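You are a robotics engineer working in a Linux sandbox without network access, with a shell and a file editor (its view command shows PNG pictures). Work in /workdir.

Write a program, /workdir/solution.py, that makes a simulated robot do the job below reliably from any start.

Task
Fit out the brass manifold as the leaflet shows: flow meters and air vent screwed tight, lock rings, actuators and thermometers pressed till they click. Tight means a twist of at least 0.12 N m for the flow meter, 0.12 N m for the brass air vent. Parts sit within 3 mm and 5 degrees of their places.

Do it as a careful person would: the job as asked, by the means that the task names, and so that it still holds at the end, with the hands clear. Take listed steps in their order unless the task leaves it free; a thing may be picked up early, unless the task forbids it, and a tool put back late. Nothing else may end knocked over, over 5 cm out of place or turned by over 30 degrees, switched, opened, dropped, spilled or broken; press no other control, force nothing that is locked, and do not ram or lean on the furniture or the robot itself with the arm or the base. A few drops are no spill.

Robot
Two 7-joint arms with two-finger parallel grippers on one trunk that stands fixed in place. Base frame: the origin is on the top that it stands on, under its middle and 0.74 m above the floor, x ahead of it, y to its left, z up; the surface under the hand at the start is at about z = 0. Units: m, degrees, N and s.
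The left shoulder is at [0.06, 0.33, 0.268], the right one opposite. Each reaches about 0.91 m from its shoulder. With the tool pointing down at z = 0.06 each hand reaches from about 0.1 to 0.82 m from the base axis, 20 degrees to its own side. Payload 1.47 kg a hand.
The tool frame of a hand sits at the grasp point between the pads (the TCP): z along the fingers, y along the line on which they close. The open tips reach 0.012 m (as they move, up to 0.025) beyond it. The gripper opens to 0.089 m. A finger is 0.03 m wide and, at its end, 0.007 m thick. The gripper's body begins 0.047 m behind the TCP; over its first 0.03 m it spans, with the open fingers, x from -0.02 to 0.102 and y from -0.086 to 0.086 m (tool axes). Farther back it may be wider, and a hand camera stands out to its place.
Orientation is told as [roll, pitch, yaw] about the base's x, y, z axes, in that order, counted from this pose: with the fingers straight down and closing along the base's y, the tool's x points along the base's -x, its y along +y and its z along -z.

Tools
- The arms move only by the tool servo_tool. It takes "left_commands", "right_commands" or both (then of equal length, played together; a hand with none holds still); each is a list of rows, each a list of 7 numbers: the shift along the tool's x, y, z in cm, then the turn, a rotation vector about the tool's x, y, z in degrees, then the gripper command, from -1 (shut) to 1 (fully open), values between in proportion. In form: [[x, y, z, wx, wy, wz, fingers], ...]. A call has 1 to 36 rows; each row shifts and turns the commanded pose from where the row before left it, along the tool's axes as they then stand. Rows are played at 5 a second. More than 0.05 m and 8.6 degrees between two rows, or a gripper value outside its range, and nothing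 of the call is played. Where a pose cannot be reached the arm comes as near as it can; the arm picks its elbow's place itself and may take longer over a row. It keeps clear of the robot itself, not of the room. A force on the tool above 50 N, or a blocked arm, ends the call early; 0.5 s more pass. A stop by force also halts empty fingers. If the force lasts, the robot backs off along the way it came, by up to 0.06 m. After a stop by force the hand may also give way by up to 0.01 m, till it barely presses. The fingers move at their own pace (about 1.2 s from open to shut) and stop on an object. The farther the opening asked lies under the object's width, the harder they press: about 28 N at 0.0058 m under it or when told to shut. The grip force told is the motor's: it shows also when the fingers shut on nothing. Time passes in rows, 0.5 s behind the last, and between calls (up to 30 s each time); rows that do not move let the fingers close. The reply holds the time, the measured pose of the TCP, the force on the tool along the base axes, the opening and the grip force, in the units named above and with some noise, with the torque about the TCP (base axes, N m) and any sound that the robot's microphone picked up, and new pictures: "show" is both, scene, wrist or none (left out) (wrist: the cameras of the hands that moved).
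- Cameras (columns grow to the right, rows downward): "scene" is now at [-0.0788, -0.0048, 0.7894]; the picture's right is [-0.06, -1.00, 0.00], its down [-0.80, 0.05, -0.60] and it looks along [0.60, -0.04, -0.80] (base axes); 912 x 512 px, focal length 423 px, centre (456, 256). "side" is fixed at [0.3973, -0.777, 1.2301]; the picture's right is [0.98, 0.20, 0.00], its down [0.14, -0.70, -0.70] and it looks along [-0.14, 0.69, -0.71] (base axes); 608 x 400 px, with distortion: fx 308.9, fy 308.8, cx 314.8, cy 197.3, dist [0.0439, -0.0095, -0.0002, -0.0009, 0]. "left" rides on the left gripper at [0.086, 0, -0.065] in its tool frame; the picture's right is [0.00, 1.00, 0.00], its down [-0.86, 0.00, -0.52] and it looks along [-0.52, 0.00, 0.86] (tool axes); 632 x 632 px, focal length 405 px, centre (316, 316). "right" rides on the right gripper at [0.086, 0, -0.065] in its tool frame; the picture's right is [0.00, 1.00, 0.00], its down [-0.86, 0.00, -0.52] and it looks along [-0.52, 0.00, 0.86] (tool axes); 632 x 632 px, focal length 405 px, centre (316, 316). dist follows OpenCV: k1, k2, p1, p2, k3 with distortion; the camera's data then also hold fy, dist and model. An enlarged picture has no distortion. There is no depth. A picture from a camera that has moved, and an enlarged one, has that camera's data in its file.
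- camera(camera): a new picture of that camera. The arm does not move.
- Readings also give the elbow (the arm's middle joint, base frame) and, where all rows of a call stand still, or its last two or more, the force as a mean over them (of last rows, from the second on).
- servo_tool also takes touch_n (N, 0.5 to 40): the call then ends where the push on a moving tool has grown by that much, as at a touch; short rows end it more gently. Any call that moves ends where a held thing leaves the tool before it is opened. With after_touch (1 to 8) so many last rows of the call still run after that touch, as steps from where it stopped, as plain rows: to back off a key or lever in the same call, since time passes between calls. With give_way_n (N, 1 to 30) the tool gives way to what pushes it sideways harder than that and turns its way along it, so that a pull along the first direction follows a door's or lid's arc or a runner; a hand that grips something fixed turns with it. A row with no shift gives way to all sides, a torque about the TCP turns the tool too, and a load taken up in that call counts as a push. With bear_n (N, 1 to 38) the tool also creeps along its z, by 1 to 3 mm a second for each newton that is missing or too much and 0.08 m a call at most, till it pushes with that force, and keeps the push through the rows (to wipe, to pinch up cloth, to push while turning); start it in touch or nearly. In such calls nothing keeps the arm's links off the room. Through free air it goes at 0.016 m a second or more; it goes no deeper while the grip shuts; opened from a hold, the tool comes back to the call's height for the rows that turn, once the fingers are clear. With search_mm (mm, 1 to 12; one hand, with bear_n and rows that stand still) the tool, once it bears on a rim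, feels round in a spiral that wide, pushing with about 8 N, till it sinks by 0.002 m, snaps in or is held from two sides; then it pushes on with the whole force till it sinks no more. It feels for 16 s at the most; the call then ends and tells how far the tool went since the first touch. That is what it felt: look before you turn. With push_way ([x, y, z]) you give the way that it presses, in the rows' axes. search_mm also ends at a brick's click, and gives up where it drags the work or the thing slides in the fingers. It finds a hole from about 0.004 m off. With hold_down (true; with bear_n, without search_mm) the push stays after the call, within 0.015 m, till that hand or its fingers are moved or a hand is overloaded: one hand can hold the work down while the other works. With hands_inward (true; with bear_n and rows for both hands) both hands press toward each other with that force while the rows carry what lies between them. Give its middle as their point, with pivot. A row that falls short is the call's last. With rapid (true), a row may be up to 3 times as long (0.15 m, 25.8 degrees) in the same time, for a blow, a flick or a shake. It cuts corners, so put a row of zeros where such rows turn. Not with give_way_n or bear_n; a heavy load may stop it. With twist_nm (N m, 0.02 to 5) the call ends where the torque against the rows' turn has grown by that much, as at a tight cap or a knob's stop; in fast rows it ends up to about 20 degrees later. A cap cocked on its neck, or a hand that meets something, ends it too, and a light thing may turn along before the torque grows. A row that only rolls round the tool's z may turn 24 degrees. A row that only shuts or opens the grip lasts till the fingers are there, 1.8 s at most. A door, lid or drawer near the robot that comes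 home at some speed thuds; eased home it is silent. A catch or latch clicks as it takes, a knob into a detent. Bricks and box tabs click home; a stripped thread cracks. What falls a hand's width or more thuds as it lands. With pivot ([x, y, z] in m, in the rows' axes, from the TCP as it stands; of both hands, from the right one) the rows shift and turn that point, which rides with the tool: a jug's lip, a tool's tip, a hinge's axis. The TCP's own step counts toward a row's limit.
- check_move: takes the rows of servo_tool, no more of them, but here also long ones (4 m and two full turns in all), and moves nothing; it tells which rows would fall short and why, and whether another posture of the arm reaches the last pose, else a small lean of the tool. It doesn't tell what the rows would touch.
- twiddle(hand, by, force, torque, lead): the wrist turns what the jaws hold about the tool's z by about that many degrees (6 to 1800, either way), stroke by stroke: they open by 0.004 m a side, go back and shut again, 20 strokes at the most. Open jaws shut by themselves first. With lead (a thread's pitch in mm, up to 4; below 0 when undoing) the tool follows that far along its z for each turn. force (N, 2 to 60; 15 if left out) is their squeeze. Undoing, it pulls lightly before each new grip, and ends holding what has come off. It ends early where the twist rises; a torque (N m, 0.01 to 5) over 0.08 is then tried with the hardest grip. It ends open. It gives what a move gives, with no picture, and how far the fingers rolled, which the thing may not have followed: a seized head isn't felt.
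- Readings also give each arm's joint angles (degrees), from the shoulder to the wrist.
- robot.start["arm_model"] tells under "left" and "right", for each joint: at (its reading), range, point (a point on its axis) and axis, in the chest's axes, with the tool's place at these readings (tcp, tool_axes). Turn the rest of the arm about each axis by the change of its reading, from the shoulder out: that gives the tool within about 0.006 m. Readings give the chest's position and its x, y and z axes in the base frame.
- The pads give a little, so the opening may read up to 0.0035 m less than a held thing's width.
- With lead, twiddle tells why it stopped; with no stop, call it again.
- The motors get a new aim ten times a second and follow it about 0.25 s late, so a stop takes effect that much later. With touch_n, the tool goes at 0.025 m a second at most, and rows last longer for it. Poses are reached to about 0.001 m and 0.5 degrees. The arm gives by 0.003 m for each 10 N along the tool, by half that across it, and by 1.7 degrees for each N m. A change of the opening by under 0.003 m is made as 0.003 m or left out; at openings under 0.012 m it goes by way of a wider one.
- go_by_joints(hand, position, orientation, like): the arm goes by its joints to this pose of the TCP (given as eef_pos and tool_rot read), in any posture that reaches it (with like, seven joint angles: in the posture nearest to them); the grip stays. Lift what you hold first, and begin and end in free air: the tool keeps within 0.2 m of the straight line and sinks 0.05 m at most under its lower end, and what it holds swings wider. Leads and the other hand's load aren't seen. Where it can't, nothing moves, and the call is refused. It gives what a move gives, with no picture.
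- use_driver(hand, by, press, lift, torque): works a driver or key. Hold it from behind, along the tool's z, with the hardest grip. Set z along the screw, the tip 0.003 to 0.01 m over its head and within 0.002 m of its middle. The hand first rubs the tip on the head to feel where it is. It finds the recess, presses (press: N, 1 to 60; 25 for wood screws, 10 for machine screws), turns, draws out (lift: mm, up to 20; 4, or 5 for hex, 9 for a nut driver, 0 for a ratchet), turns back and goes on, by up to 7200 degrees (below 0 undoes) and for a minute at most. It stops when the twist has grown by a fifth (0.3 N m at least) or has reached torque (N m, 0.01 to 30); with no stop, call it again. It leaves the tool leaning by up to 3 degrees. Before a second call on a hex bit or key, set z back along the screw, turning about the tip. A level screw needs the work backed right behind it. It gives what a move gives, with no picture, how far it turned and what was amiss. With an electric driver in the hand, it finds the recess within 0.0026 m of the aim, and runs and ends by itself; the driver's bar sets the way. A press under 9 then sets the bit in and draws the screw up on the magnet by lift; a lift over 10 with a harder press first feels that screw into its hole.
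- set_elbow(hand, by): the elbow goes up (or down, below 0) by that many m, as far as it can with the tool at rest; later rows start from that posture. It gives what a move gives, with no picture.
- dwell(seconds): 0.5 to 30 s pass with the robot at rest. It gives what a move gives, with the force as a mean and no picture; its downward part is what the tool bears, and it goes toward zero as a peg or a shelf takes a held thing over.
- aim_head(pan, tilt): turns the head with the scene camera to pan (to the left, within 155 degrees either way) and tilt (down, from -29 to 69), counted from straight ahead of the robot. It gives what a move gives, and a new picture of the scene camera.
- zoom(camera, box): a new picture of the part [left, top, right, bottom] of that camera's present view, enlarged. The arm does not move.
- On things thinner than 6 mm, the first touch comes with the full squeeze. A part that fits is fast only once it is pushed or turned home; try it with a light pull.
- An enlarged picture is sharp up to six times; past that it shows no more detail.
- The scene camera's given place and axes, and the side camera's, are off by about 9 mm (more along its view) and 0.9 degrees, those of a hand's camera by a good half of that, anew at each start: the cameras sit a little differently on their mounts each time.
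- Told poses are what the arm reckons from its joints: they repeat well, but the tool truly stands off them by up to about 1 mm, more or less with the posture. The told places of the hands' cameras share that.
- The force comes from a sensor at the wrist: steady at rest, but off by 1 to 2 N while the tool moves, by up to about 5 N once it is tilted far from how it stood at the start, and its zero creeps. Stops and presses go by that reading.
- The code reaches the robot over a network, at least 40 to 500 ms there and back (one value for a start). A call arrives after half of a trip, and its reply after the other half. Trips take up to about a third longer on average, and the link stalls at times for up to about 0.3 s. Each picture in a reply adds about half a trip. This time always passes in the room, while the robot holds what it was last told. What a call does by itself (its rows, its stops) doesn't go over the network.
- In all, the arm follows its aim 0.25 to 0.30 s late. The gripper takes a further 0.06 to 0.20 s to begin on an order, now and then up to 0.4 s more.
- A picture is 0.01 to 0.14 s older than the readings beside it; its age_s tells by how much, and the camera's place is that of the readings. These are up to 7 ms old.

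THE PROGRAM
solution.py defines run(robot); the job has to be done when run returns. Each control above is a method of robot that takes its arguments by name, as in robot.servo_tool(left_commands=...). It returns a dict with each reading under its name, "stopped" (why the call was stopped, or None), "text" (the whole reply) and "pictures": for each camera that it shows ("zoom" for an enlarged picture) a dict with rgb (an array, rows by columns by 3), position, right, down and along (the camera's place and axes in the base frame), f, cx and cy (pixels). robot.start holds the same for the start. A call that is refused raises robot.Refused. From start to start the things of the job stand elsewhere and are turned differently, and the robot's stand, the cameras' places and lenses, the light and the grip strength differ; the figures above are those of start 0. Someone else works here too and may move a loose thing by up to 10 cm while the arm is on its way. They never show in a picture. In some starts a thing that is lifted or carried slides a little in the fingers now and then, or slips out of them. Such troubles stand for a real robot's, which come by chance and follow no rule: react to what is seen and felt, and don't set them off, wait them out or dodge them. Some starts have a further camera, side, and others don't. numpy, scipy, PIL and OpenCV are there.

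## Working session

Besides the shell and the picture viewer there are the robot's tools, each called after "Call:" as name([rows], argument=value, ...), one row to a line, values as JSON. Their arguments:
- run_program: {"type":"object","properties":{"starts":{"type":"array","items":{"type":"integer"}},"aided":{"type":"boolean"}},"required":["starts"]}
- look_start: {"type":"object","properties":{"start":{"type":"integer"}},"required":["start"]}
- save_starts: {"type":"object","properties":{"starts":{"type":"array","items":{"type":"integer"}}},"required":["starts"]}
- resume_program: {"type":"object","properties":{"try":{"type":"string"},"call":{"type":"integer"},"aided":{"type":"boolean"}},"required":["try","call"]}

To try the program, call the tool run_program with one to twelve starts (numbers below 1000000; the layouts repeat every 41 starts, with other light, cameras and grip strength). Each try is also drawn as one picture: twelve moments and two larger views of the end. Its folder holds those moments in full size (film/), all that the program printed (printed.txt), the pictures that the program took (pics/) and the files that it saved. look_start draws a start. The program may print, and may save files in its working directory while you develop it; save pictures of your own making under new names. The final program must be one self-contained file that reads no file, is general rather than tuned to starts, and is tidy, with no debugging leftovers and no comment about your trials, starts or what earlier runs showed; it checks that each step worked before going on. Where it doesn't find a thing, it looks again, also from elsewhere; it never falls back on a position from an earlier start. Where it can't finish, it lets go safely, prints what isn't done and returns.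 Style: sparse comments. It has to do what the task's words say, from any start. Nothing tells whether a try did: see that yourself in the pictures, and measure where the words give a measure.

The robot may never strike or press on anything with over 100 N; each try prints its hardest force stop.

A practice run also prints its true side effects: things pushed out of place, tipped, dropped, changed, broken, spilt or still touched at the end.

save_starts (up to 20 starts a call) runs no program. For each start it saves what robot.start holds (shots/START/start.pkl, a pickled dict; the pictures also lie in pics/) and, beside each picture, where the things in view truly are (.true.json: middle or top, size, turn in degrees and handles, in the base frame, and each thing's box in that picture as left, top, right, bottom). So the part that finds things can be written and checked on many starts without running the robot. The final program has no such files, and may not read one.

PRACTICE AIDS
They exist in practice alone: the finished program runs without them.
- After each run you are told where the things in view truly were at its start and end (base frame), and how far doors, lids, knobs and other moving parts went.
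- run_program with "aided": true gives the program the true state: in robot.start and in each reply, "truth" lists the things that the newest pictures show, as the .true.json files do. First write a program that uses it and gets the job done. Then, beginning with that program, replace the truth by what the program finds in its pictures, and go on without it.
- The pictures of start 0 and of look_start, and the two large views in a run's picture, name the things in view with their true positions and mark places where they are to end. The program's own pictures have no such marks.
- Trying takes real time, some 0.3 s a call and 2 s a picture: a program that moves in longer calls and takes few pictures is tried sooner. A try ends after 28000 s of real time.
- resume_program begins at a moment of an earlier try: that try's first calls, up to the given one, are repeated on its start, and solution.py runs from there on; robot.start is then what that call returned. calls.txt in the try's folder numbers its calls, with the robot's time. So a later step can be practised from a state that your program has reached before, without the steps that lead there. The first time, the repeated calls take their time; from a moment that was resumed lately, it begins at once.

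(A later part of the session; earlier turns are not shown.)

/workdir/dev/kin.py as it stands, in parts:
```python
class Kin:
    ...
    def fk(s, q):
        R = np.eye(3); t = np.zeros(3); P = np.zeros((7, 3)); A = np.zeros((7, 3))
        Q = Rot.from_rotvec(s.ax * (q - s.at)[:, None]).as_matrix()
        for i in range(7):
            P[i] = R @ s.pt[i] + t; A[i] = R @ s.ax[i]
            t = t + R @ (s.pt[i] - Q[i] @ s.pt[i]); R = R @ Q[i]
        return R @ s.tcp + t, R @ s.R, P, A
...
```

```bash
cd /workdir; cat dev/fit.py dev/ba1.py dev/sheet.py; cat dev/e3.py
```

```text
import sys; sys.path.insert(0,'/workdir/dev')
from base import *
from scipy.optimize import least_squares
th=np.radians(31.15)
MP=np.array([0.086,0,-0.065]); 
MR=np.array([[0,1,0],[-np.cos(th),0,-np.sin(th)],[-np.sin(th),0,np.cos(th)]]).T
def camof(view,he,mode=0):
    h,(P,R),z,p=view
    Rc=np.array([p['right'],p['down'],p['along']]).T
    u,_,vt=np.linalg.svd(Rc); Rc=u@vt
    Rt=Rc@MR.T
    pos=(P+Rt@MP) if mode==0 else p['position']
    return pos+Rt@he[:3], Rt@Rot.from_rotvec(he[3:6]).as_matrix()@MR, p['f']*(1+(he[6] if len(he)>6 else 0)),p['cx'],p['cy']
def proj(cam,X):
    c,R,f,cx,cy=cam; Y=(X-c)@R
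    return np.stack([cx+f*Y[...,0]/Y[...,2],cy+f*Y[...,1]/Y[...,2]],-1)
def edges(img,uv,nrm,rad,step=0.5):
    t=np.arange(-rad,rad+1e-6,step)
    tan=np.stack([-nrm[:,1],nrm[:,0]],1)
    prof=0
    for o in (-1,0,1):
        P=uv[:,None]+t[None,:,None]*nrm[:,None]+o*tan[:,None]-0.5
        prof=prof+cv2.remap(img,P[...,0].astype('f4'),P[...,1].astype('f4'),cv2.INTER_LINEAR,borderMode=cv2.BORDER_REPLICATE)/3
    g=np.linalg.norm(prof[:,2:]-prof[:,:-2],axis=2)/(2*step); t=t[1:-1]
    pk=(g[:,1:-1]>=g[:,2:])&(g[:,1:-1]>g[:,:-2])
    sc=np.where(pk,g[:,1:-1]*np.exp(-0.5*(t[1:-1]/(0.7*rad))**2),0)
    k=sc.argmax(1)+1; i=np.arange(len(k))
    a,b,c=g[i,k-1],g[i,k],g[i,k+1]
    off=t[k]+step*0.5*(a-c)/np.minimum(a-2*b+c,-1e-6)
    return off,np.where(sc.max(1)>0,b,0)
def prep(rgb,s=0.7): return cv2.GaussianBlur(rgb.astype('f4'),(0,0),s)
def circ(c,r,a): return np.asarray(c)+r*np.stack([np.cos(a),np.sin(a),0*a],1)
def fingermask(uv):
    return ~((uv[:,1]>400)&((uv[:,0]<175)|(uv[:,0]>455)))&(uv[:,0]>5)&(uv[:,0]<627)&(uv[:,1]>5)&(uv[:,1]<627)
from fit import *
V=pickle.load(open('/workdir/runs/006_start0/views.pkl','rb'))
V=[v for i,v in enumerate(V) if i not in (6,7,12)]
mode=int(sys.argv[1])
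names=[];x0=[]
def add(n,c,r): names.append(n); x0.append([c[0]+0.47,c[1],c[2],r])
for i,y in enumerate([-0.05,0,0.05,0.115]):
    add(f'port{i}o',[-0.0525,y,0.102],0.015); add(f'port{i}i',[-0.0525,y,0.102],0.009)
for i,y in enumerate([-0.05,0,0.05]): add(f'valve{i}',[0.0525,y,0.108],0.013)
for x in (-0.0525,0.0525):
    add(f'well{x}o',[x,-0.115,0.109],0.011); add(f'well{x}i',[x,-0.115,0.109],0.0045)
for x in (-0.075,0.005,0.085): add(f'act{x}',[x,0.225,0.066],0.011)
for x in (-0.01,0.07): add(f'th{x}',[x,0.315,0.052],0.018)
for x in (-0.05,0.015,0.08): add(f'ring{x}i',[x,-0.305,0.026],0.009)
x0=np.array(x0); n=len(x0)
imgs=[prep(v[3]['rgb']) for v in V]
he={'right':np.zeros(7),'left':np.zeros(7)}
A=np.linspace(0,2*np.pi,32,endpoint=False)
X=x0.copy()
def pack(): return np.r_[X.ravel(),he['right'],he['left']]
def unpack(x): return x[:4*n].reshape(n,4),{'right':x[4*n:4*n+7],'left':x[4*n+7:]}
import os
if os.path.exists('/tmp/ba1.npy'): X,he=unpack(np.load('/tmp/ba1.npy'))
else:
    he['right'][:3]=[0,0,0]
for it,rad in enumerate(eval(sys.argv[2])):
    obs=[]
    for vi,v in enumerate(V):
        cam=camof(v,he[v[0]],mode); J=[];AA=[];T=[];N=[]
        for j in range(n):
            if np.linalg.norm(X[j,:3]-cam[0])>0.36 or ((X[j,:3]-cam[0])@cam[1])[2]<0.05: continue
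            uv=proj(cam,circ(X[j,:3],X[j,3],A)); uv2=proj(cam,circ(X[j,:3],X[j,3]+1e-4,A)); tn=proj(cam,circ(X[j,:3],X[j,3],A+1e-3))-uv
            nr=np.stack([tn[:,1],-tn[:,0]],1); nr/=np.linalg.norm(nr,axis=1)[:,None]
            m=fingermask(uv)
            if m.sum()<20: continue
            off,s=edges(imgs[vi],uv,nr,rad); m&=s>5
            J+=[j]*m.sum(); AA+=list(A[m]); T+=list((uv+off[:,None]*nr)[m]); N+=list(nr[m])
        if J: obs.append((vi,np.array(J),np.array(AA),np.array(T),np.array(N)))
    def res(x):
        X,he=unpack(x); out=[]
        for vi,J,AA,T,N in obs:
            cam=camof(V[vi],he[V[vi][0]],mode)
            P=X[J,:3]+X[J,3:]*np.stack([np.cos(AA),np.sin(AA),0*AA],1)
            out.append(((proj(cam,P)-T)*N).sum(1))
        out.append(((X-x0)/[0.02,0.02,0.02,0.01]).ravel())
        k=[i for i,nm in enumerate(names) if nm[:3] in('act','rin') or nm[:2]=='th']
        out.append(((X[k,:2]-x0[k,:2])/0.0005).ravel())
        for h in he: out.append(he[h]/[.01,.01,.01,.02,.02,.02,1e-5])
        return np.concatenate(out)
    r=least_squares(res,pack(),loss='cauchy',f_scale=max(0.4,rad/6),x_scale=1e-3,max_nfev=15)
    X,he=unpack(r.x); print(rad,np.median(np.abs(r.fun)),he)
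np.save('/tmp/ba1.npy',pack())
for nm,x in zip(names,X): print(nm,(x-[0.47,0,0,0])*1000)
ims=[]
for vi,v in enumerate(V):
    im=cv2.resize(v[3]['rgb'][...,::-1],None,fx=1,fy=1).copy(); cam=camof(v,he[v[0]],mode)
    for j in range(n):
        if ((X[j,:3]-cam[0])@cam[1])[2]<0.05: continue
        uv=proj(cam,circ(X[j,:3],X[j,3],A))-0.5
        cv2.polylines(im,[(uv*16).astype(np.int32)],True,(0,255,0),1,cv2.LINE_AA,4)
    ims.append(im)
cv2.imwrite('/workdir/v/a.png',np.vstack([np.hstack([ims[i] for i in (1,2,4)]),np.hstack([ims[i] for i in (6,9,11)])]))
import pickle,cv2,numpy as np,sys
def sheet(V,idx,name,n=3,sc=1.0):
    ims=[V[i][3]['rgb'][...,::-1].copy() for i in idx]
    for im,i in zip(ims,idx): cv2.putText(im,str(i)+V[i][4],(5,25),0,0.8,(0,255,0),2)
    while len(ims)%n: ims.append(ims[0]*0)
    im=np.vstack([np.hstack(ims[i:i+n]) for i in range(0,len(ims),n)])
    cv2.imwrite(name,cv2.resize(im,None,fx=sc,fy=sc,interpolation=cv2.INTER_AREA))
if __name__=='__main__':
    V=pickle.load(open(sys.argv[1]+'/views.pkl','rb'))
    sheet(V,eval(sys.argv[2]),sys.argv[3],int(sys.argv[4]),float(sys.argv[5]))
def G(w): return float(np.clip(2*w/0.089-1,-1,1))
def tip(w): return 0.012+0.055*(np.sqrt(1-(0.645-(0.089-w)/0.11)**2)-0.7643)
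def extra(r):
    ls=[l for l in r['text'].split('\n') if not any(l.startswith(k) for k in ('t:','left_','right_','chest','head'))]
    print('    >>',ls,{k:v for k,v in r.items() if not any(k.startswith(q) for q in ('t','left_','right_','chest','head','pictures'))})
def run(robot):
    b=Bot(robot); out=[]
    K={h:Kin(robot.start,h) for h in ('left','right')}
    def goj(h,p,R):
        q,e=K[h].ik(np.array(p),R,np.radians([0,10,0,90,0,80,0]),rest=0)
        r=b.call('go_by_joints',hand=h,position=list(map(float,p)),orientation=list(map(float,rpy_R(R))),like=list(map(float,np.degrees(q))))
    def snap(h,tag,zs=()):
        b.call('dwell',seconds=0.5)
        for z in (None,)+tuple(zs):
            pic=b.pic(h,z); out.append((h,b.pose(h),z,pic,tag,{k:v for k,v in b.last.items() if k!='pictures'}))
    def truth(n):
        r=b.call('camera',camera='scene'); print('    truth',[(t['name'],t['centre'],t['yaw'],t['tilt']) for t in r['truth'] if n in t['name']])
    def fine(h,p,R):
        for i in range(2):
            b.move(h,p,R)
    b.move('left',[0.42,0.3,0.38]); b.move('right',[0.42,-0.3,0.38])
    goj('left',[0.5,0.33,0.33],Ryaw(180)); goj('right',[0.5,-0.33,0.33],Ryaw(180))
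    def pick(h,name,p,w,ztip,yaw=180):
        z=ztip+tip(w); R=Ryaw(yaw)
        b.g[h]=G(w+0.014)
        b.move(h,[p[0],p[1],0.25],R); b.move(h,[p[0],p[1],z+0.05],R); fine(h,[p[0],p[1],z],R)
        b.grip(h,-1); b.st(h,name+' gripped')
        r=b.move(h,[p[0],p[1],z+0.04],R,step=0.01); b.st(h,'lift'); extra(r)
        b.move(h,[p[0],p[1],0.25],R)
        return z
    def over(h,p,z,yaw):
        R=Ryaw(yaw); b.move(h,[p[0],p[1],0.25],R); b.move(h,[p[0],p[1],z],R); fine(h,[p[0],p[1],z],R); b.st(h,'over')
    def creep(h,n,d=0.1,**k):
        r=b.play(h,[[0,0,d,0,0,0,b.g[h]]]*n,**k); b.st(h,'creep'); extra(r); return r
    h='right'
    z=pick(h,'meter',[0.5,-0.23],0.026,0.030); below=z-0.015
    over(h,[0.415,0],0.102+below+0.004,-90); snap(h,'meter over')
    creep(h,20,touch_n=4); truth('meter'); snap(h,'meter touch')
    r=b.call('twiddle',hand=h,by=360,force=20,torque=0.2,lead=2.0); b.st(h,'twiddle'); extra(r); truth('meter')
    for i in range(2):
        r=b.call('twiddle',hand=h,by=1080,force=20,torque=0.2,lead=2.0); b.st(h,'twiddle'); extra(r); truth('meter')
    b.g[h]=G(0.036); b.grip(h,G(0.036)); snap(h,'meter done'); b.move(h,[0.415,0,0.25]); snap(h,'meter done')
    z=pick(h,'ring',[0.485,-0.305],0.027,0.014); below=z-0.012
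    over(h,[0.415,0],0.160+below+0.004,-90); snap(h,'ring over')
    creep(h,30,d=0.2,touch_n=4); truth('ring')
    for i in range(6): creep(h,2,touch_n=8)
    truth('ring')
    b.grip(h,G(0.04)); snap(h,'ring done'); b.move(h,[0.415,0,0.25]); snap(h,'ring done')
    z=pick(h,'vent',[0.38,-0.23],0.038,0.040); below=z-0.015
    over(h,[0.415,0.115],0.102+below+0.004,-90); snap(h,'vent over')
    creep(h,20,touch_n=4); truth('vent')
    for i in range(2):
        r=b.call('twiddle',hand=h,by=1440,force=20,torque=0.2,lead=2.0); b.st(h,'twiddle'); extra(r); truth('vent')
    b.grip(h,G(0.05)); b.move(h,[0.415,0.115,0.25]); snap(h,'vent done')
    b.move(h,[0.5,-0.35,0.3],Ryaw(180))
    h='left'
    z=pick(h,'act',[0.475,0.225],0.043,0.034,yaw=180); below=z-0.012
    over(h,[0.525,0],0.109+below+0.004,90); snap(h,'act over')
    creep(h,25,touch_n=4); truth('act')
    for i in range(6): creep(h,2,touch_n=8)
    truth('act')
    b.grip(h,G(0.055)); b.move(h,[0.525,0,0.25]); snap(h,'act done')
    z=pick(h,'therm',[0.54,0.315],0.041,0.040,yaw=180); below=z-0.020
    over(h,[0.415,-0.115],0.109+below+0.004,90); snap(h,'therm over')
    creep(h,25,touch_n=4); truth('therm')
    for i in range(6): creep(h,2,touch_n=8)
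    truth('therm')
    b.grip(h,G(0.055)); b.move(h,[0.415,-0.115,0.25]); snap(h,'therm done')
    pickle.dump(out,open('views.pkl','wb'))
```

View /workdir/start0/pics/000_scene.png

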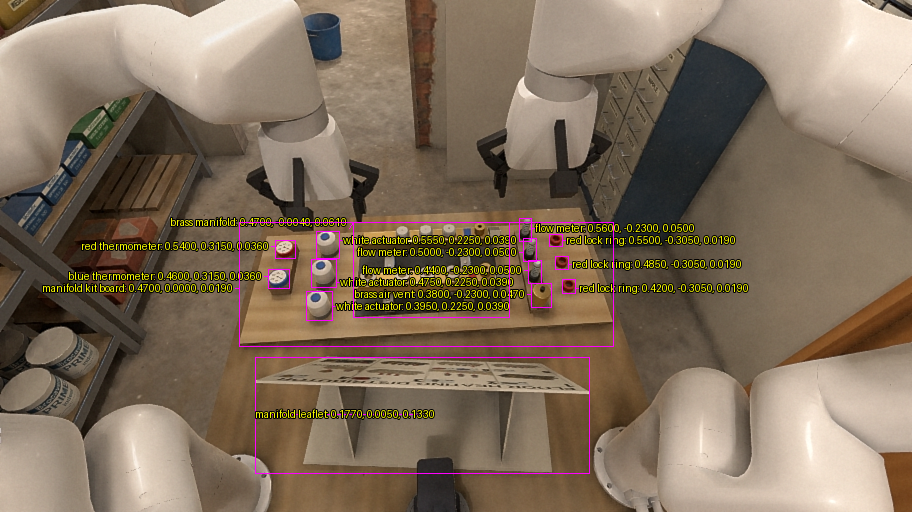

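```bash
cd /workdir; python3 -c "
import pickle
for f in ('008_start3','007_start0'):
    V=pickle.load(open(f'runs/{f}/views.pkl','rb'))
    for i,v in enumerate(V): print(i,v[0],v[4],v[1][0],v[5][v[0]+'_tool_rot'],v[2])
"; python3 dev/sheet.py runs/008_start3 "list(range(12))" v/a.png 4 0.75; cat shots/0/pics/000_scene.true.json | head -c 3000; ls runs/008_start3 runs/008_start3/film
```

```text
0 right meter over [ 0.415  -0.0005  0.1459] [-0.2, 0.0, -90.1] None
1 right meter touch [ 4.148e-01 -4.000e-04  1.373e-01] [-0.1, 0.2, -90.0] None
2 right meter done [ 0.4145 -0.0008  0.1297] [0.4, 0.7, -113.3] None
3 right meter done [ 4.149e-01 -1.000e-04  2.501e-01] [0.4, 0.7, -113.2] None
4 right ring over [ 0.4143 -0.0005  0.1897] [0.3, -0.1, -90.3] None
5 right ring done [ 0.415  -0.0006  0.1431] [0.3, -0.1, -90.3] None
6 right ring done [4.152e-01 1.000e-04 2.397e-01] [0.3, -0.1, -90.3] None
7 right vent over [0.4153 0.1143 0.1553] [0.0, 0.1, -90.2] None
8 right vent done [0.4156 0.1146 0.2501] [0.6, -0.6, 143.4] None
9 left act over [ 0.5244 -0.      0.1588] [0.0, 0.0, 90.0] None
10 left act done [ 5.240e-01 -1.000e-04  2.374e-01] [0.0, 0.0, 90.0] None
11 left therm over [ 0.4145 -0.1151  0.1569] [-0.3, -0.2, 90.0] None
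12 left therm done [ 0.4143 -0.1139  0.2447] [-0.3, -0.2, 90.0] None
0 right cal [0.4416 0.     0.2391] [0.0, 0.1, 179.9] None
1 right cal [ 0.4702 -0.0592  0.2005] [0.0, 0.1, 179.9] None
2 right cal [0.4698 0.0591 0.1994] [0.1, 0.0, 179.9] None
3 right cal [0.4699 0.     0.2102] [-0.2, 0.2, -89.6] None
4 right cal [ 0.4703 -0.0005  0.2096] [0.1, 0.2, -135.1] None
5 right cal [4.701e-01 2.000e-04 2.099e-01] [0.1, -0.1, 135.1] None
6 right cal [4.702e-01 4.000e-04 2.099e-01] [-0.2, 0.1, 89.8] None
7 right cal [ 0.4698 -0.2594  0.2005] [-0.1, 0.1, 179.9] None
8 left cal [0.4409 0.0017 0.2405] [-0.1, 0.2, 180.0] None
9 left cal [ 0.4694 -0.0601  0.1997] [0.0, -0.1, -179.9] None
10 left cal [0.4704 0.0578 0.1993] [0.0, -0.1, -179.9] None
11 left cal [0.4696 0.     0.2108] [0.1, 0.1, -90.1] None
12 left cal [0.4698 0.     0.2097] [0.1, 0.2, -135.2] None
13 left cal [0.4701 0.0009 0.2099] [-0.1, 0.1, 135.3] None
14 left cal [ 4.696e-01 -2.000e-04  2.093e-01] [-0.2, -0.1, 89.6] None
15 left cal [0.4694 0.2602 0.2009] [0.0, 0.0, -179.8] None
16 right meter above [ 0.5008 -0.2306  0.1155] [0.2, -0.1, 179.9] None
17 right meter gripped [ 0.4998 -0.2297  0.0543] [0.2, -0.2, -179.6] None
18 right meter held [ 0.5506 -0.1     0.2992] [0.0, -0.1, 179.9] None
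19 right meter held [ 0.5506 -0.1     0.2992] [0.0, -0.1, 179.9] [166, 300, 466, 600]
20 left meter side [0.5484 0.0203 0.3149] [0.4, -58.6, -90.6] None
21 left meter side [0.5484 0.0203 0.3149] [0.4, -58.6, -90.6] [216, 216, 416, 416]
22 left meter side2 [0.5484 0.0203 0.3149] [0.4, -58.6, -90.6] None
23 left meter side2 [0.5484 0.0203 0.3149] [0.4, -58.6, -90.6] [216, 216, 416, 416]
24 right vent above [ 0.3798 -0.2295  0.1298] [0.3, 0.0, -179.7] None
25 right vent gripped [ 0.3801 -0.2301  0.0691] [-0.1, -0.2, -179.7] None
26 right vent held [ 0.5501 -0.0999  0.2985] [0.1, 0.2, -179.8] None
27 right vent held [ 0.5501 -0.0999  0.2985] [0.1, 0.2, -179.8] [166, 300, 466, 600]
28 left vent side [0.5485 0.0204 0.3149] [0.4, -58.6, -90.6] None
29 left vent side [0.5485 0.0204 0.3149] [0.4, -58.6, -90.6] [216, 216, 416, 416]
30 left vent side2 [0.5485 0.0205 0.3149] [0.4, -58.6, -90.6] None
31 left vent side2 [0.5485 0.0205 0.3149] [0.4, -58.6, -90.6] [216, 216, 416, 416]
32 right ring above [ 0.4855 -0.3058  0.0984] [-0.2, -0.1, -179.9] None
33 right ring gripped [ 0.4852 -0.3051  0.0382] [0.3, -0.2, -180.0] None
34 right ring held [ 0.5504 -0.1013  0.2999] [0.1, 0.0, -179.9] None
35 right ring held [ 0.5504 -0.1013  0.2999] [0.1, 0.0, -179.9] [166, 300, 466, 600]
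36 left ring side [0.5484 0.0203 0.3149] [0.4, -58.6, -90.6] None
37 left ring side [0.5484 0.0203 0.3149] [0.4, -58.6, -90.6] [216, 216, 416, 416]
38 left ring side2 [0.5484 0.0204 0.3149] [0.4, -58.6, -90.6] None
39 left ring side2 [0.5484 0.0204 0.3149] [0.4, -58.6, -90.6] [216, 216, 416, 416]
40 left act above [0.4749 0.2247 0.124 ] [-0.2, 0.2, 179.8] None
41 left act gripped [0.4756 0.2254 0.0638] [0.1, 0.0, -179.7] None
42 left act held [0.5504 0.1001 0.299 ] [-0.2, -0.2, -179.8] None
43 left act held [0.5504 0.1001 0.299 ] [-0.2, -0.2, -179.8] [166, 300, 466, 600]
44 right act side [ 0.5491 -0.0195  0.3162] [0.6, -58.8, 89.6] None
45 right act side [ 0.5491 -0.0195  0.3162] [0.6, -58.8, 89.6] [216, 216, 416, 416]
46 right act side2 [ 0.5491 -0.0196  0.3162] [0.6, -58.8, 89.6] None
47 right act side2 [ 0.5491 -0.0196  0.3162] [0.6, -58.8, 89.6] [216, 216, 416, 416]
48 left therm above [0.5399 0.314  0.1241] [0.1, 0.0, -179.9] None
49 left therm gripped [0.5408 0.3156 0.0634] [0.0, -0.1, -179.9] None
50 left therm held [0.5502 0.1005 0.2992] [0.0, -0.2, 179.7] None
51 left therm held [0.5502 0.1005 0.2992] [0.0, -0.2, 179.7] [166, 300, 466, 600]
52 right therm side [ 0.5491 -0.0195  0.3162] [0.6, -58.8, 89.6] None
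53 right therm side [ 0.5491 -0.0195  0.3162] [0.6, -58.8, 89.6] [216, 216, 416, 416]
54 right therm side2 [ 0.5491 -0.0196  0.3162] [0.6, -58.8, 89.6] None
55 right therm side2 [ 0.5491 -0.0196  0.3162] [0.6, -58.8, 89.6] [216, 216, 416, 416]
{"time_s": 0.0, "things": [{"name": "red lock ring", "centre": [0.55, -0.305, 0.019], "size": [0.027, 0.027, 0.014], "yaw": 90.0, "tilt": 0, "foot_top_z": [0.012, 0.026], "box": [549, 234, 562, 246]}, {"name": "flow meter", "centre": [0.56, -0.23, 0.05], "size": [0.026, 0.026, 0.069], "yaw": 90.0, "tilt": 0, "foot_top_z": [0.015, 0.084], "box": [519, 218, 531, 241]}, {"name": "flow meter", "centre": [0.5, -0.23, 0.05], "size": [0.026, 0.026, 0.069], "yaw": 90.0, "tilt": 0, "foot_top_z": [0.015, 0.084], "box": [523, 238, 536, 261]}, {"name": "white actuator", "centre": [0.395, 0.225, 0.039], "size": [0.043, 0.043, 0.054], "yaw": 90.0, "tilt": 0, "foot_top_z": [0.012, 0.066], "box": [306, 291, 332, 320]}, {"name": "red lock ring", "centre": [0.485, -0.305, 0.019], "size": [0.027, 0.027, 0.014], "yaw": 90.0, "tilt": 0, "foot_top_z": [0.012, 0.026], "box": [555, 256, 568, 269]}, {"name": "red lock ring", "centre": [0.42, -0.305, 0.019], "size": [0.027, 0.027, 0.014], "yaw": 90.0, "tilt": 0, "foot_top_z": [0.012, 0.026], "box": [562, 279, 575, 293]}, {"name": "brass air vent", "centre": [0.38, -0.23, 0.047], "size": [0.038, 0.038, 0.063], "yaw": 90.0, "tilt": 0, "foot_top_z": [0.015, 0.078], "box": [531, 283, 551, 307]}, {"name": "flow meter", "centre": [0.44, -0.23, 0.05], "size": [0.026, 0.026, 0.069], "yaw": 90.0, "tilt": 0, "foot_top_z": [0.015, 0.084], "box": [528, 260, 541, 283]}, {"name": "white actuator", "centre": [0.555, 0.225, 0.039], "size": [0.043, 0.043, 0.054], "yaw": 90.0, "tilt": 0, "foot_top_z": [0.012, 0.066], "box":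 [316, 231, 339, 258]}, {"name": "red thermometer", "centre": [0.54, 0.315, 0.036], "size": [0.041, 0.041, 0.032], "yaw": 90.0, "tilt": 0, "foot_top_z": [0.02, 0.052], "box": [275, 240, 295, 258]}, {"name": "white actuator", "centre": [0.475, 0.225, 0.039], "size": [0.043, 0.043, 0.054], "yaw": 90.0, "tilt": 0, "foot_top_z": [0.012, 0.066], "box": [311, 259, 336, 287]}, {"name": "blue thermometer", "centre": [0.46, 0.315, 0.036], "size": [0.041, 0.041, 0.032], "yaw": 90.0, "tilt": 0, "foot_top_z": [0.02, 0.052], "box": [268, 269, 289, 288]}, {"name": "brass manifold", "centre": [0.47, -0.004, 0.061], "size": [0.317, 0.19, 0.097], "yaw": 90.0, "tilt": 0, "foot_top_z": [0.012, 0.109], "box": [353, 222, 509, 317]}, {"name": "manifold leaflet", "centre": [0.177, 0.005, 0.133], "size": [0.42, 0.193, 0.265], "yaw": 84.0, "tilt": 0, "foot_top_z": [0.0, 0.265], "box": [255, 357, 589, 473]}, {"name": "manifold kit board", "centre": [0.47, 0.0, 0.019], "size": [0.76, 0.28, 0.038], "yaw": 90.0, "tilt": 0, "foot_top_z": [0.0, 0.038], "box": [239, 222, 613, 346]}]}runs/008_start3:
calls.txt
film
film.png
pics
printed.txt
solution.py
views.pkl

runs/008_start3/film:
00_0s.png
01_23s.png
02_41s.png
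03_63s.png
04_146s.png
05_165s.png
06_192s.png
07_227s.png
08_315s.png
09_351s.png
10_380s.png
11_409s.png
```

View /workdir/v/a.png

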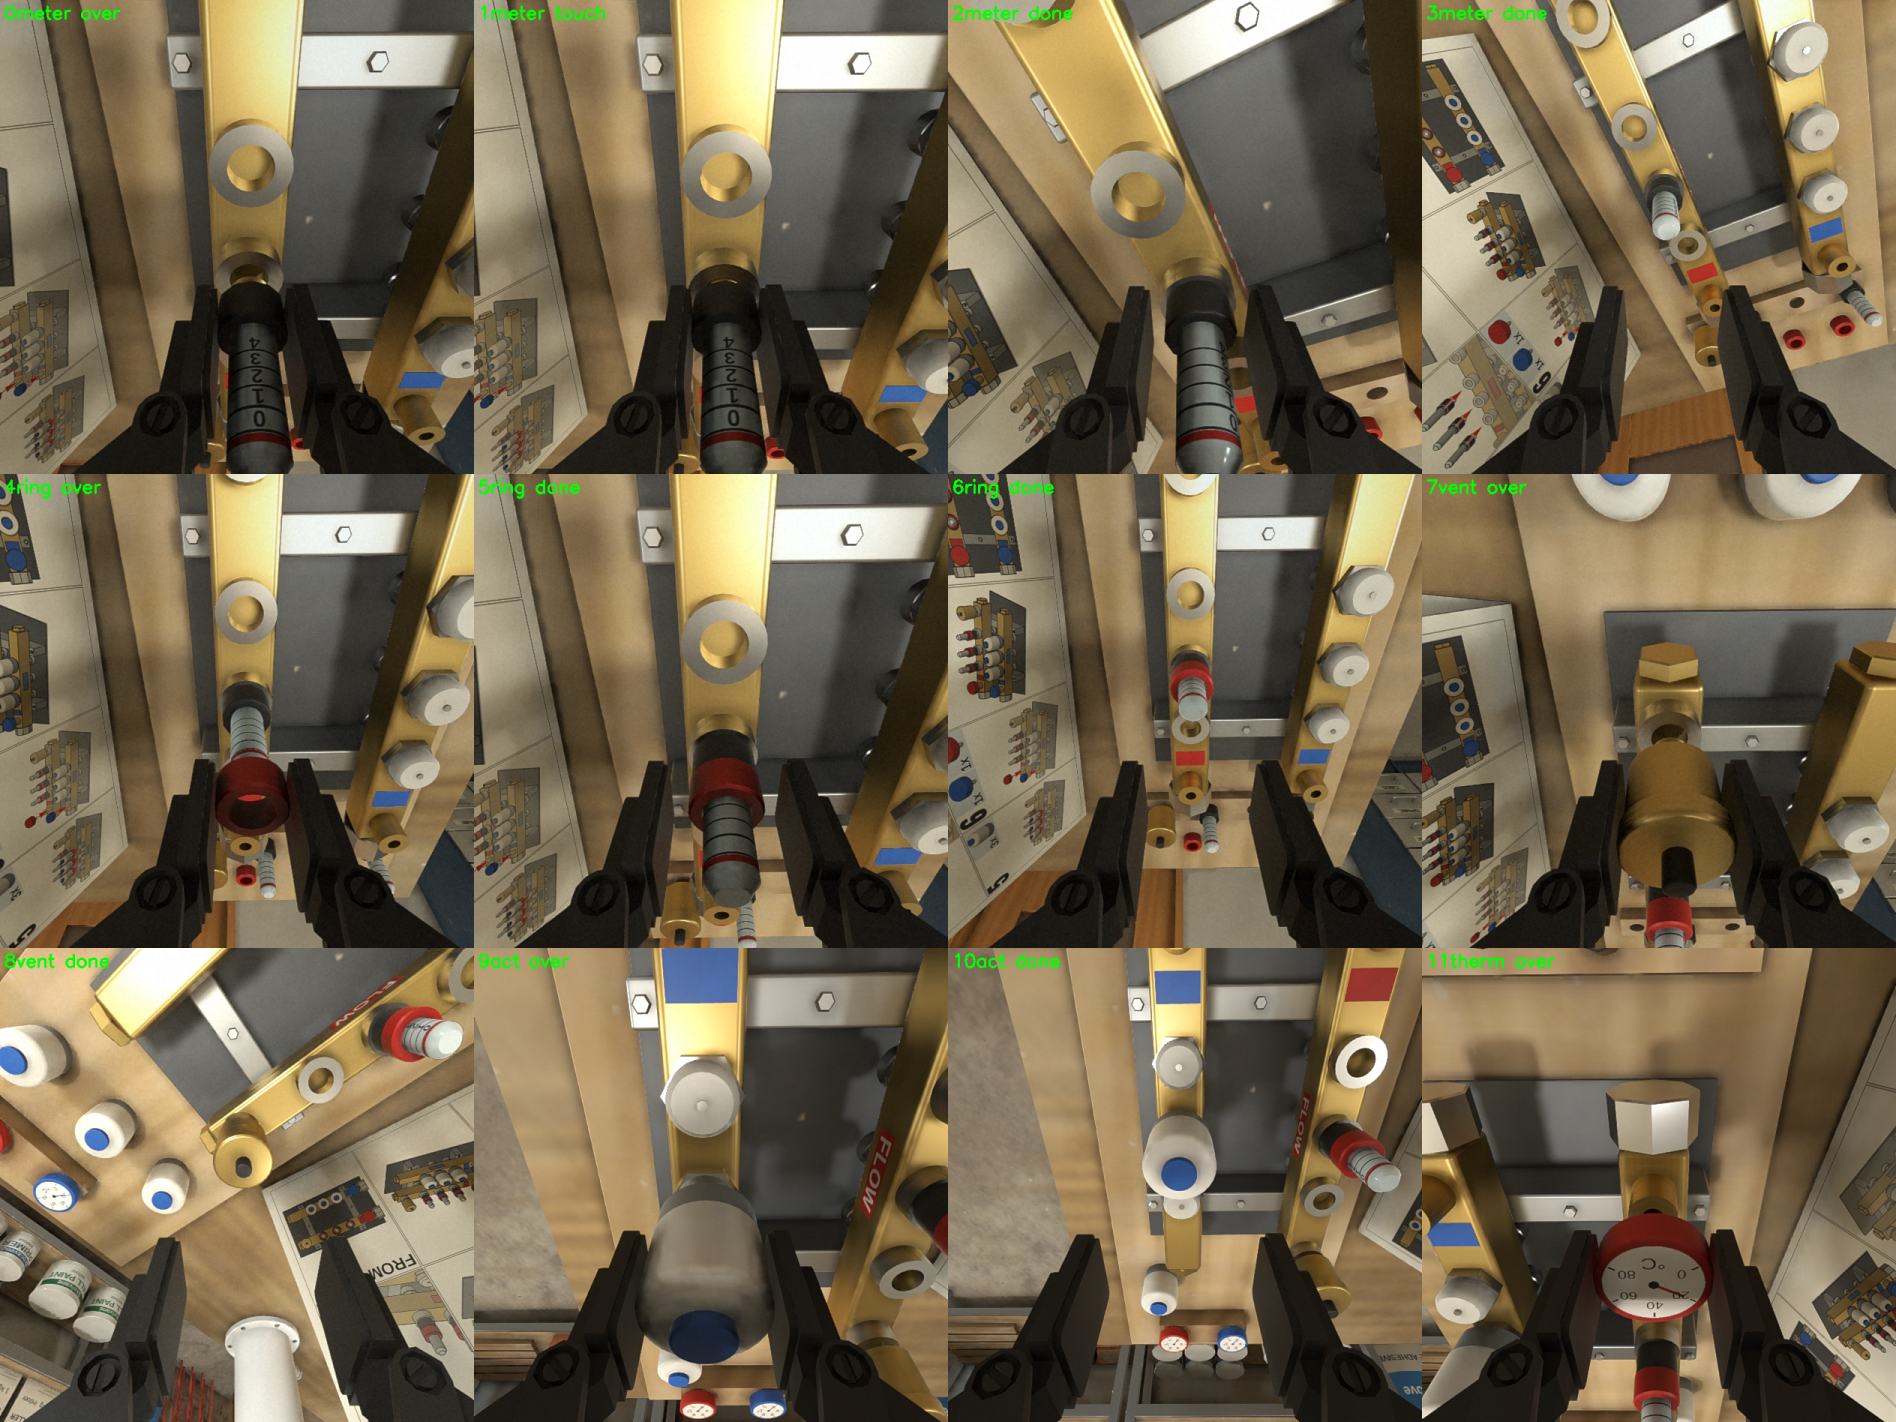

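```bash
cd /workdir; ls runs/008_start3/pics | head -12; cat runs/008_start3/pics/$(ls runs/008_start3/pics | grep json | sed -n 6p) | head -c 700; echo; head -20 runs/008_start3/calls.txt | cut -c1-200; du -sh runs; df -h /workdir | tail -1; python3 dev/sheet.py runs/007_start0 "[20,21,23,37,45,47,53,55]" v/a.png 4 0.8
```

```text
000_left.json
000_left.png
000_right.json
000_right.png
000_scene.json
000_scene.png
000_side.json
000_side.png
022_right.json
022_right.png
024_scene.json
024_scene.png
{"position": [0.9181, -0.9171, 1.2394], "right": [0.8838, 0.4678, 0.0], "down": [0.2859, -0.5401, -0.7916], "along": [-0.3703, 0.6996, -0.6111], "f": 498.6, "cx": 456.0, "cy": 256.0, "age_s": 0.117}
1 2.4 s servo_tool
2 5.0 s servo_tool
3 10.2 s go_by_joints
4 14.4 s go_by_joints
5 17.3 s servo_tool
6 19.1 s servo_tool
7 20.6 s servo_tool
8 21.8 s servo_tool
9 23.4 s servo_tool
10 25.4 s servo_tool
11 27.2 s servo_tool
12 30.6 s servo_tool
13 32.2 s servo_tool
14 33.5 s servo_tool
15 34.7 s servo_tool
16 36.1 s dwell
17 36.6 s camera
18 40.1 s servo_tool
19 40.6 s camera
20 42.2 s dwell
240M	runs
/dev/vda        252G  2.0G   80G   3% /
```

View /workdir/v/a.png

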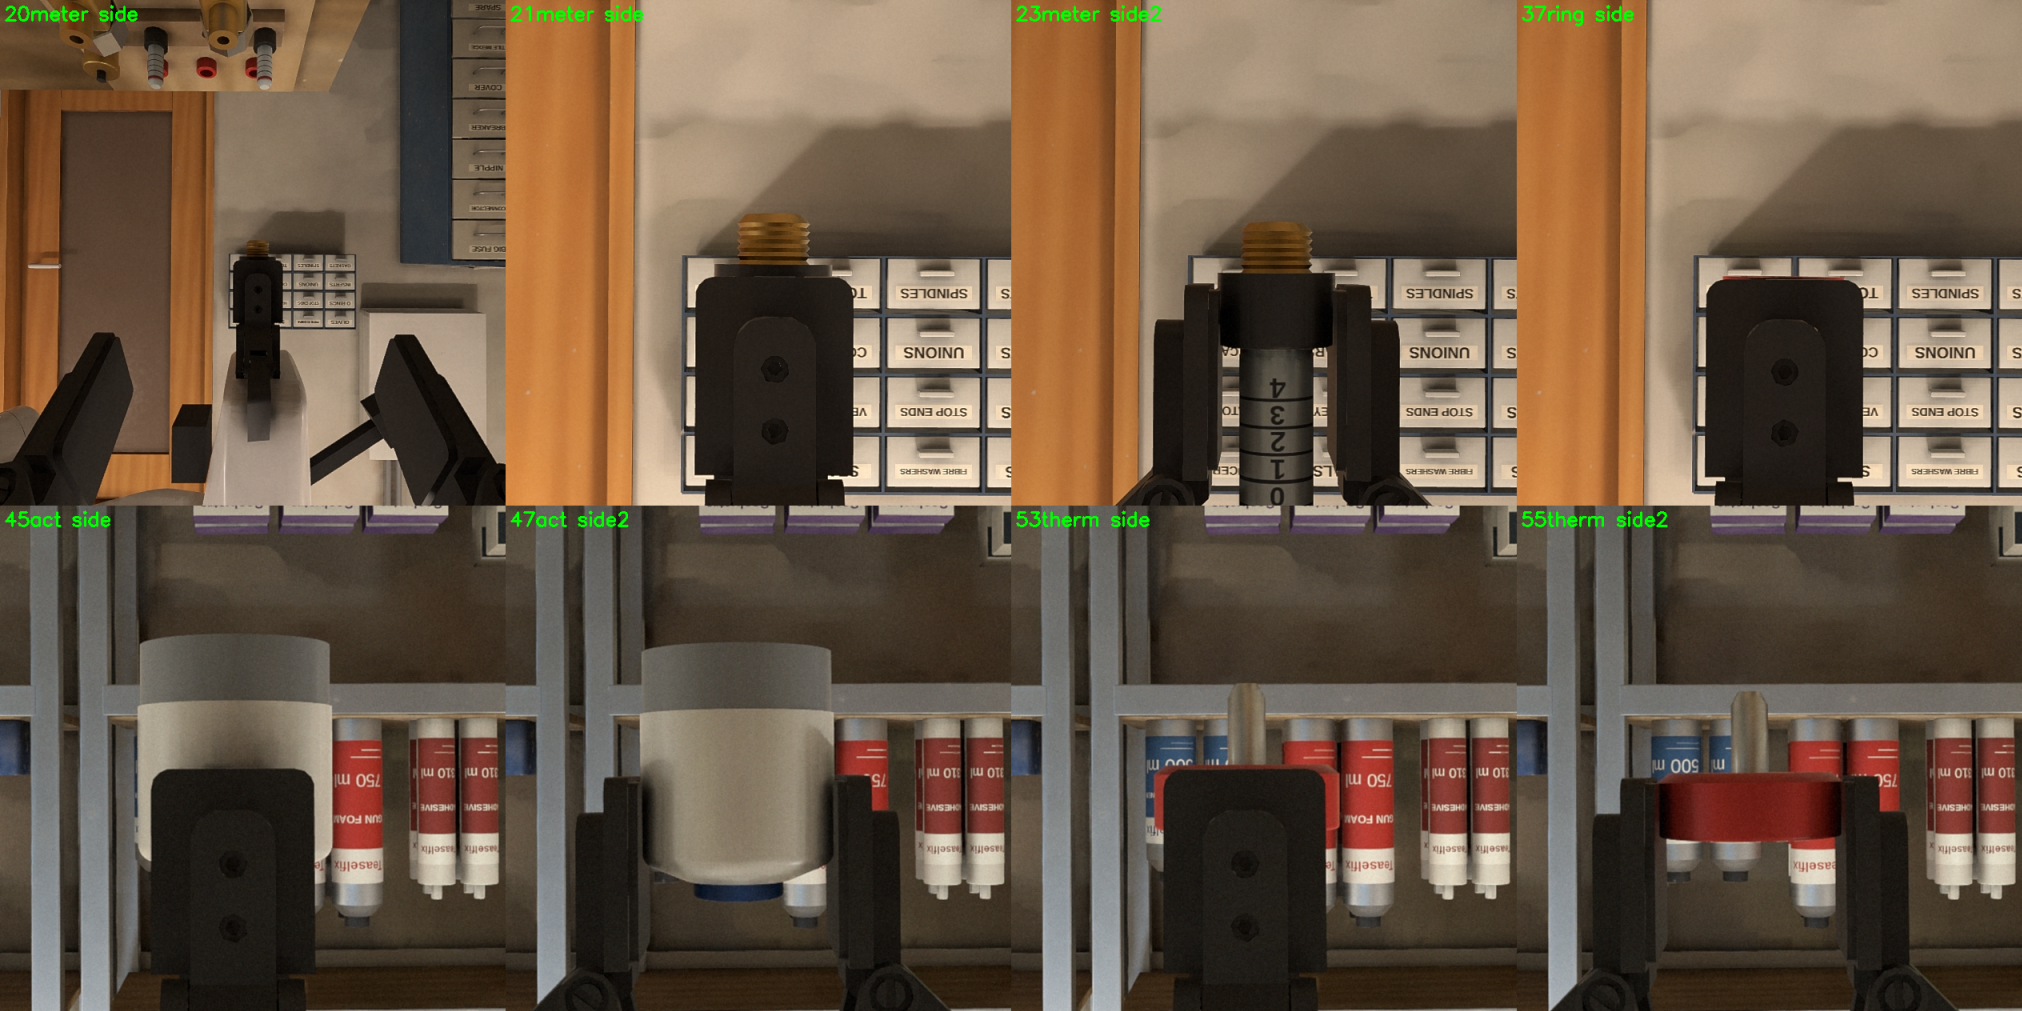

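```bash
cd /workdir; cat > dev/t4.py <<'E'
import sys; sys.path.insert(0,'/workdir/dev')
from base import *
exec(open('/workdir/dev/kin.py').read())
import glob
out=[]
for s in range(41):
    d=f'shots/{s if s!=17 else 58}'
    T={}
    for f in glob.glob(d+'/pics/*.true.json'):
        for t in json.load(open(f))['things']: T[t['name']]=t
    b=T['manifold kit board']; l=T.get('manifold leaflet')
    if not l: print(s,'no leaflet'); continue
    ky=np.radians(b['yaw']-90); Rk=np.array([[np.cos(ky),-np.sin(ky)],[np.sin(ky),np.cos(ky)]])
    c=(np.array(l['centre'][:2])-b['centre'][:2])@Rk; a=np.radians(l['yaw']-b['yaw'])
    ex=np.array([np.cos(a),np.sin(a)]); ey=np.array([-np.sin(a),np.cos(a)])
    fr=[c+0.0965*ex+k*0.21*ey for k in(-1,1)]; tp=[c-0.066*ex+k*0.21*ey for k in(-1,1)]
    out.append([*max(fr,key=lambda p:p[0]),*max(tp,key=lambda p:p[0]),min(p[1] for p in fr+tp),max(p[1] for p in fr+tp)])
    print(s,b['centre'][:2],b['foot_top_z'],round(np.degrees(ky)),c.round(3),round(np.degrees(a)),np.round(out[-1],3)) if s%4==0 or b['centre'][0]>0.6 or ky else None
out=np.array(out); print(out.min(0),out.max(0))
st=pickle.load(open('shots/0/start.pkl','rb')); K=Kin(st,'right'); print(np.degrees(K.lim))
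for q in ([0,0,0,0,0,0,0],[0,10,0,90,0,80,0]):
    p,R,P,A=K.fk(np.radians(q)); print(p,R,P,A,sep='\n')
print(st['text'][:200]); print([k for k in st])
E
python3 dev/t4.py; python3 dev/sheet.py runs/007_start0 "[24,25,7,15,16,32,48,0]" v/a.png 4 0.8
```

```text
0 [0.47, 0.0] [0.0, 0.038] 0 [-0.293  0.005] -6 [-0.175  0.204 -0.337  0.221 -0.214  0.221]
4 [0.57, 0.0] [0.0, 0.038] 0 [-0.296  0.011] -8 [-0.171  0.206 -0.332  0.228 -0.21   0.228]
8 [0.52, 0.0] [0.0, 0.038] 0 [-0.31   0.043] 13 [-0.169 -0.14  -0.327 -0.176 -0.176  0.269]
12 [0.52, 0.0] [0.0, 0.038] 0 [-0.314  0.046] 12 [-0.176 -0.139 -0.335 -0.173 -0.173  0.271]
16 [0.57, 0.0] [0.0, 0.038] 0 [-0.311  0.013] -13 [-0.17   0.196 -0.328  0.232 -0.213  0.232]Traceback (most recent call last):
  File "/workdir/dev/t4.py", line 11, in <module>
    b=T['manifold kit board']; l=T.get('manifold leaflet')
      ~^^^^^^^^^^^^^^^^^^^^^^
KeyError: 'manifold kit board'
```

View /workdir/v/a.png

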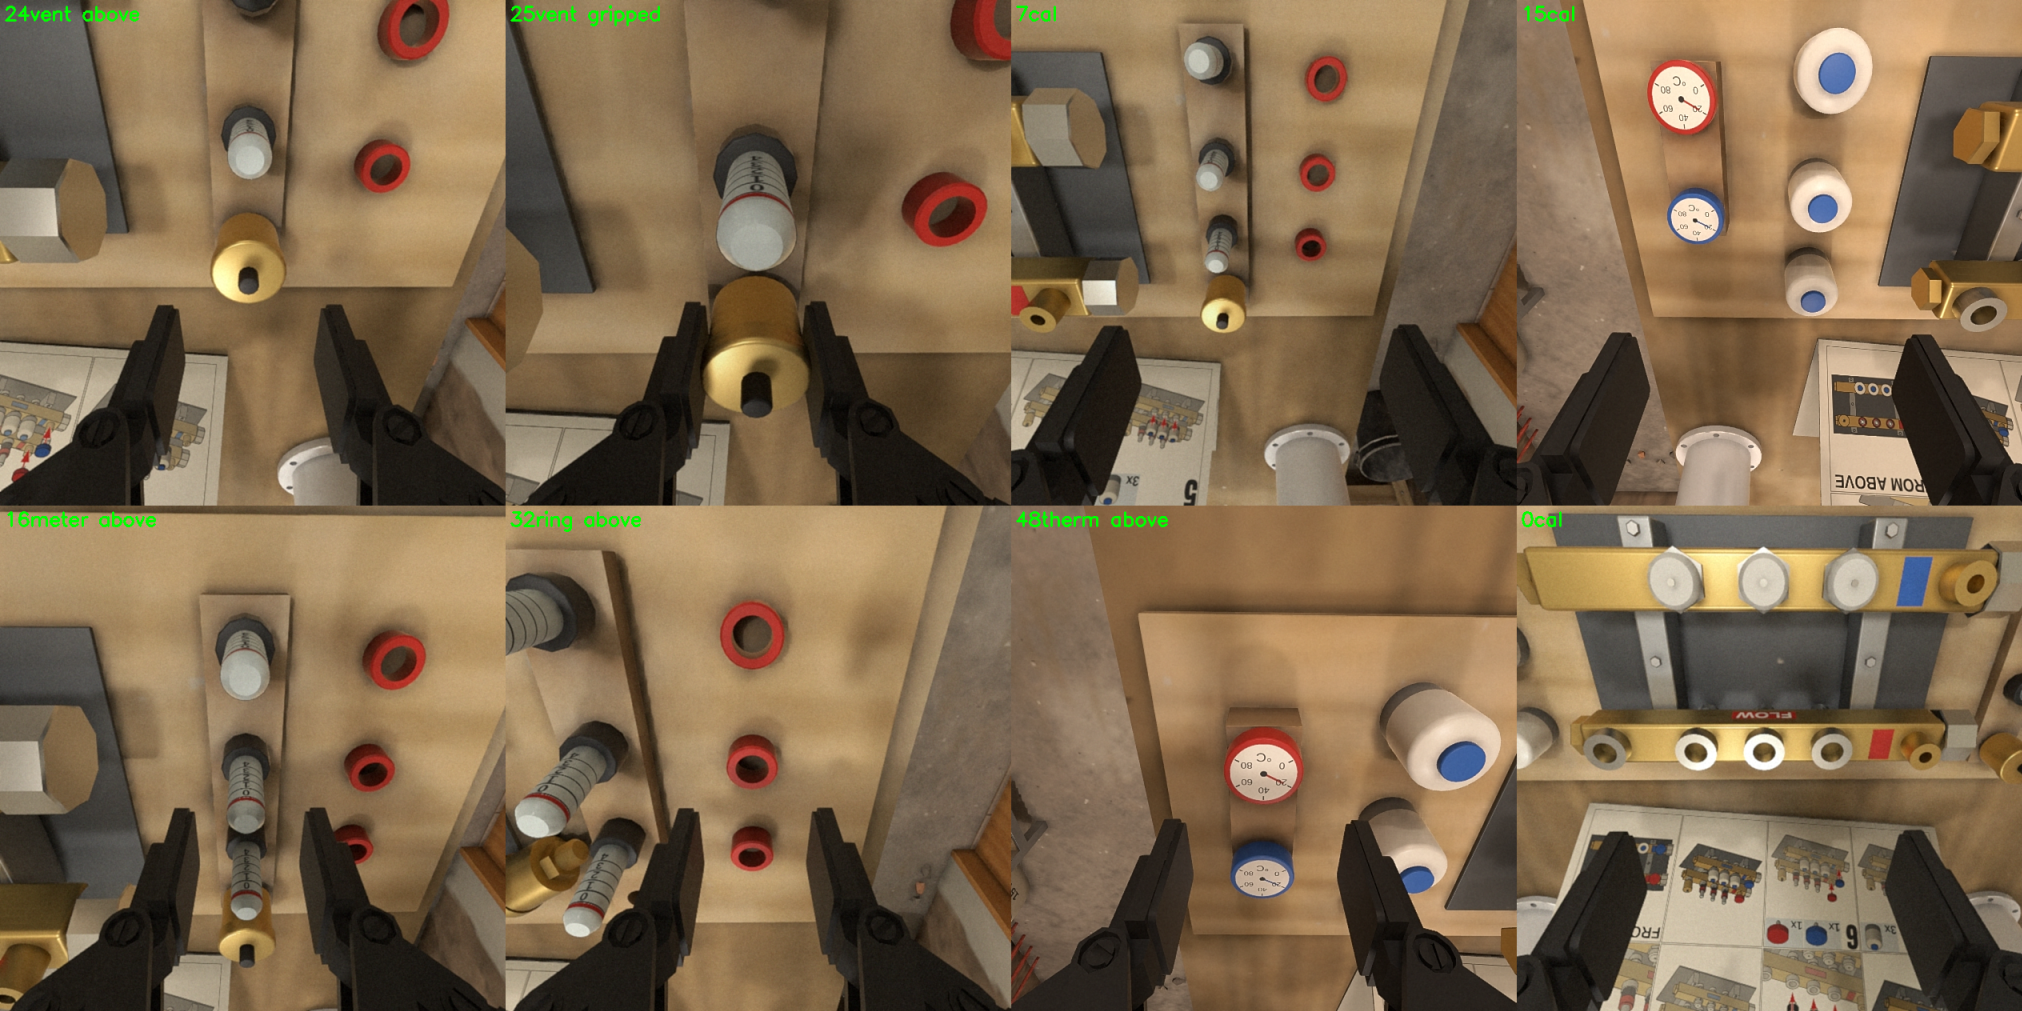

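```bash
cd /workdir; sed -i "s/b=T\['manifold kit board'\]; l=T.get('manifold leaflet')/b=T.get('manifold kit board'); l=T.get('manifold leaflet')/; s/if not l: print/if not l or not b: print/" dev/t4.py; python3 dev/t4.py | tail -62
```

```text
20 [0.57, 0.0] [0.0, 0.038] 0 [-0.307  0.013] 3 [-0.2   -0.192 -0.362 -0.2   -0.2    0.228]
22 no leaflet
24 no leaflet
28 [0.47, 0.0] [0.0, 0.038] 0 [-0.267  0.016] -4 [-0.156  0.219 -0.318  0.23  -0.2    0.23 ]
31 no leaflet
32 [0.474, 0.262] [0.0, 0.038] 45 [-0.317 -0.081] -14 [-0.172  0.1   -0.33   0.139 -0.308  0.139]
35 no leaflet
36 [0.47, 0.0] [0.0, 0.038] 0 [-0.287  0.034] -7 [-0.166  0.231 -0.327  0.25  -0.186  0.25 ]
40 [0.57, 0.0] [0.0, 0.038] 0 [-0.318 -0.043] -11 [-0.183  0.145 -0.343  0.176 -0.268  0.176]
[-0.2195 -0.2727 -0.382  -0.2812 -0.3282  0.1085] [-0.1561  0.2757 -0.3177  0.2842 -0.0961  0.3424]
[[-175.  175.]
 [-116.  118.]
 [-175.  175.]
 [  -3.  181.]
 [-175.  175.]
 [ -95.  178.]
 [-175.  175.]]
[-0.0412 -0.33    1.1502]
[[-1.     -0.0001  0.    ]
 [ 0.0001 -1.     -0.0001]
 [ 0.     -0.0001  1.    ]]
[[ 0.0599 -0.3299  0.2678]
 [ 0.0599 -0.3299  0.2678]
 [ 0.0599 -0.3299  0.5608]
 [ 0.1123 -0.3299  0.5608]
 [ 0.0348 -0.3299  0.9034]
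 [ 0.0348 -0.3299  0.9034]
 [-0.0412 -0.3299  1.0004]]
[[ 0.      0.      1.    ]
 [ 0.0001  1.      0.    ]
 [-0.0001 -0.      1.    ]
 [ 0.0001  1.      0.    ]
 [ 0.     -0.      1.    ]
 [ 0.      1.      0.0001]
 [ 0.     -0.0001  1.    ]]
[ 0.5893 -0.33    0.3173]
[[ 1.     -0.0001 -0.    ]
 [-0.0001 -1.      0.0001]
 [-0.     -0.0001 -1.    ]]
[[ 0.0599 -0.3299  0.2678]
 [ 0.0599 -0.3299  0.2678]
 [ 0.1108 -0.3299  0.5563]
 [ 0.1624 -0.3299  0.5473]
 [ 0.5132 -0.3299  0.5642]
 [ 0.5132 -0.3299  0.5642]
 [ 0.5892 -0.33    0.4671]]
[[ 0.      0.      1.    ]
 [ 0.0001  1.      0.    ]
 [ 0.1736 -0.0001  0.9848]
 [ 0.0001  1.      0.    ]
 [ 0.9848 -0.0001 -0.1737]
 [ 0.0002  1.      0.0001]
 [-0.      0.0001 -1.    ]]
t: 0.0
left_eef_pos: [0.3651, 0.1404, 0.3368]
left_tool_rot: [-0.1, 0.0, -0.1]
left_wrist_force: [0.0, 0.0, 0.0]
left_moment: [0.0, 0.0, 0.0]
left_grip_width: 0.0889
left_gripper_force: 0.0
left_joint
['stopped', 'text', 't', 'left_eef_pos', 'left_tool_rot', 'left_wrist_force', 'left_moment', 'left_grip_width', 'left_gripper_force', 'left_joint angles', 'left_elbow', 'right_eef_pos', 'right_tool_rot', 'right_wrist_force', 'right_moment', 'right_grip_width', 'right_gripper_force', 'right_joint angles', 'right_elbow', 'chest position', 'chest axes', 'head pan, tilt', 'pictures', 'arm_model']
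```

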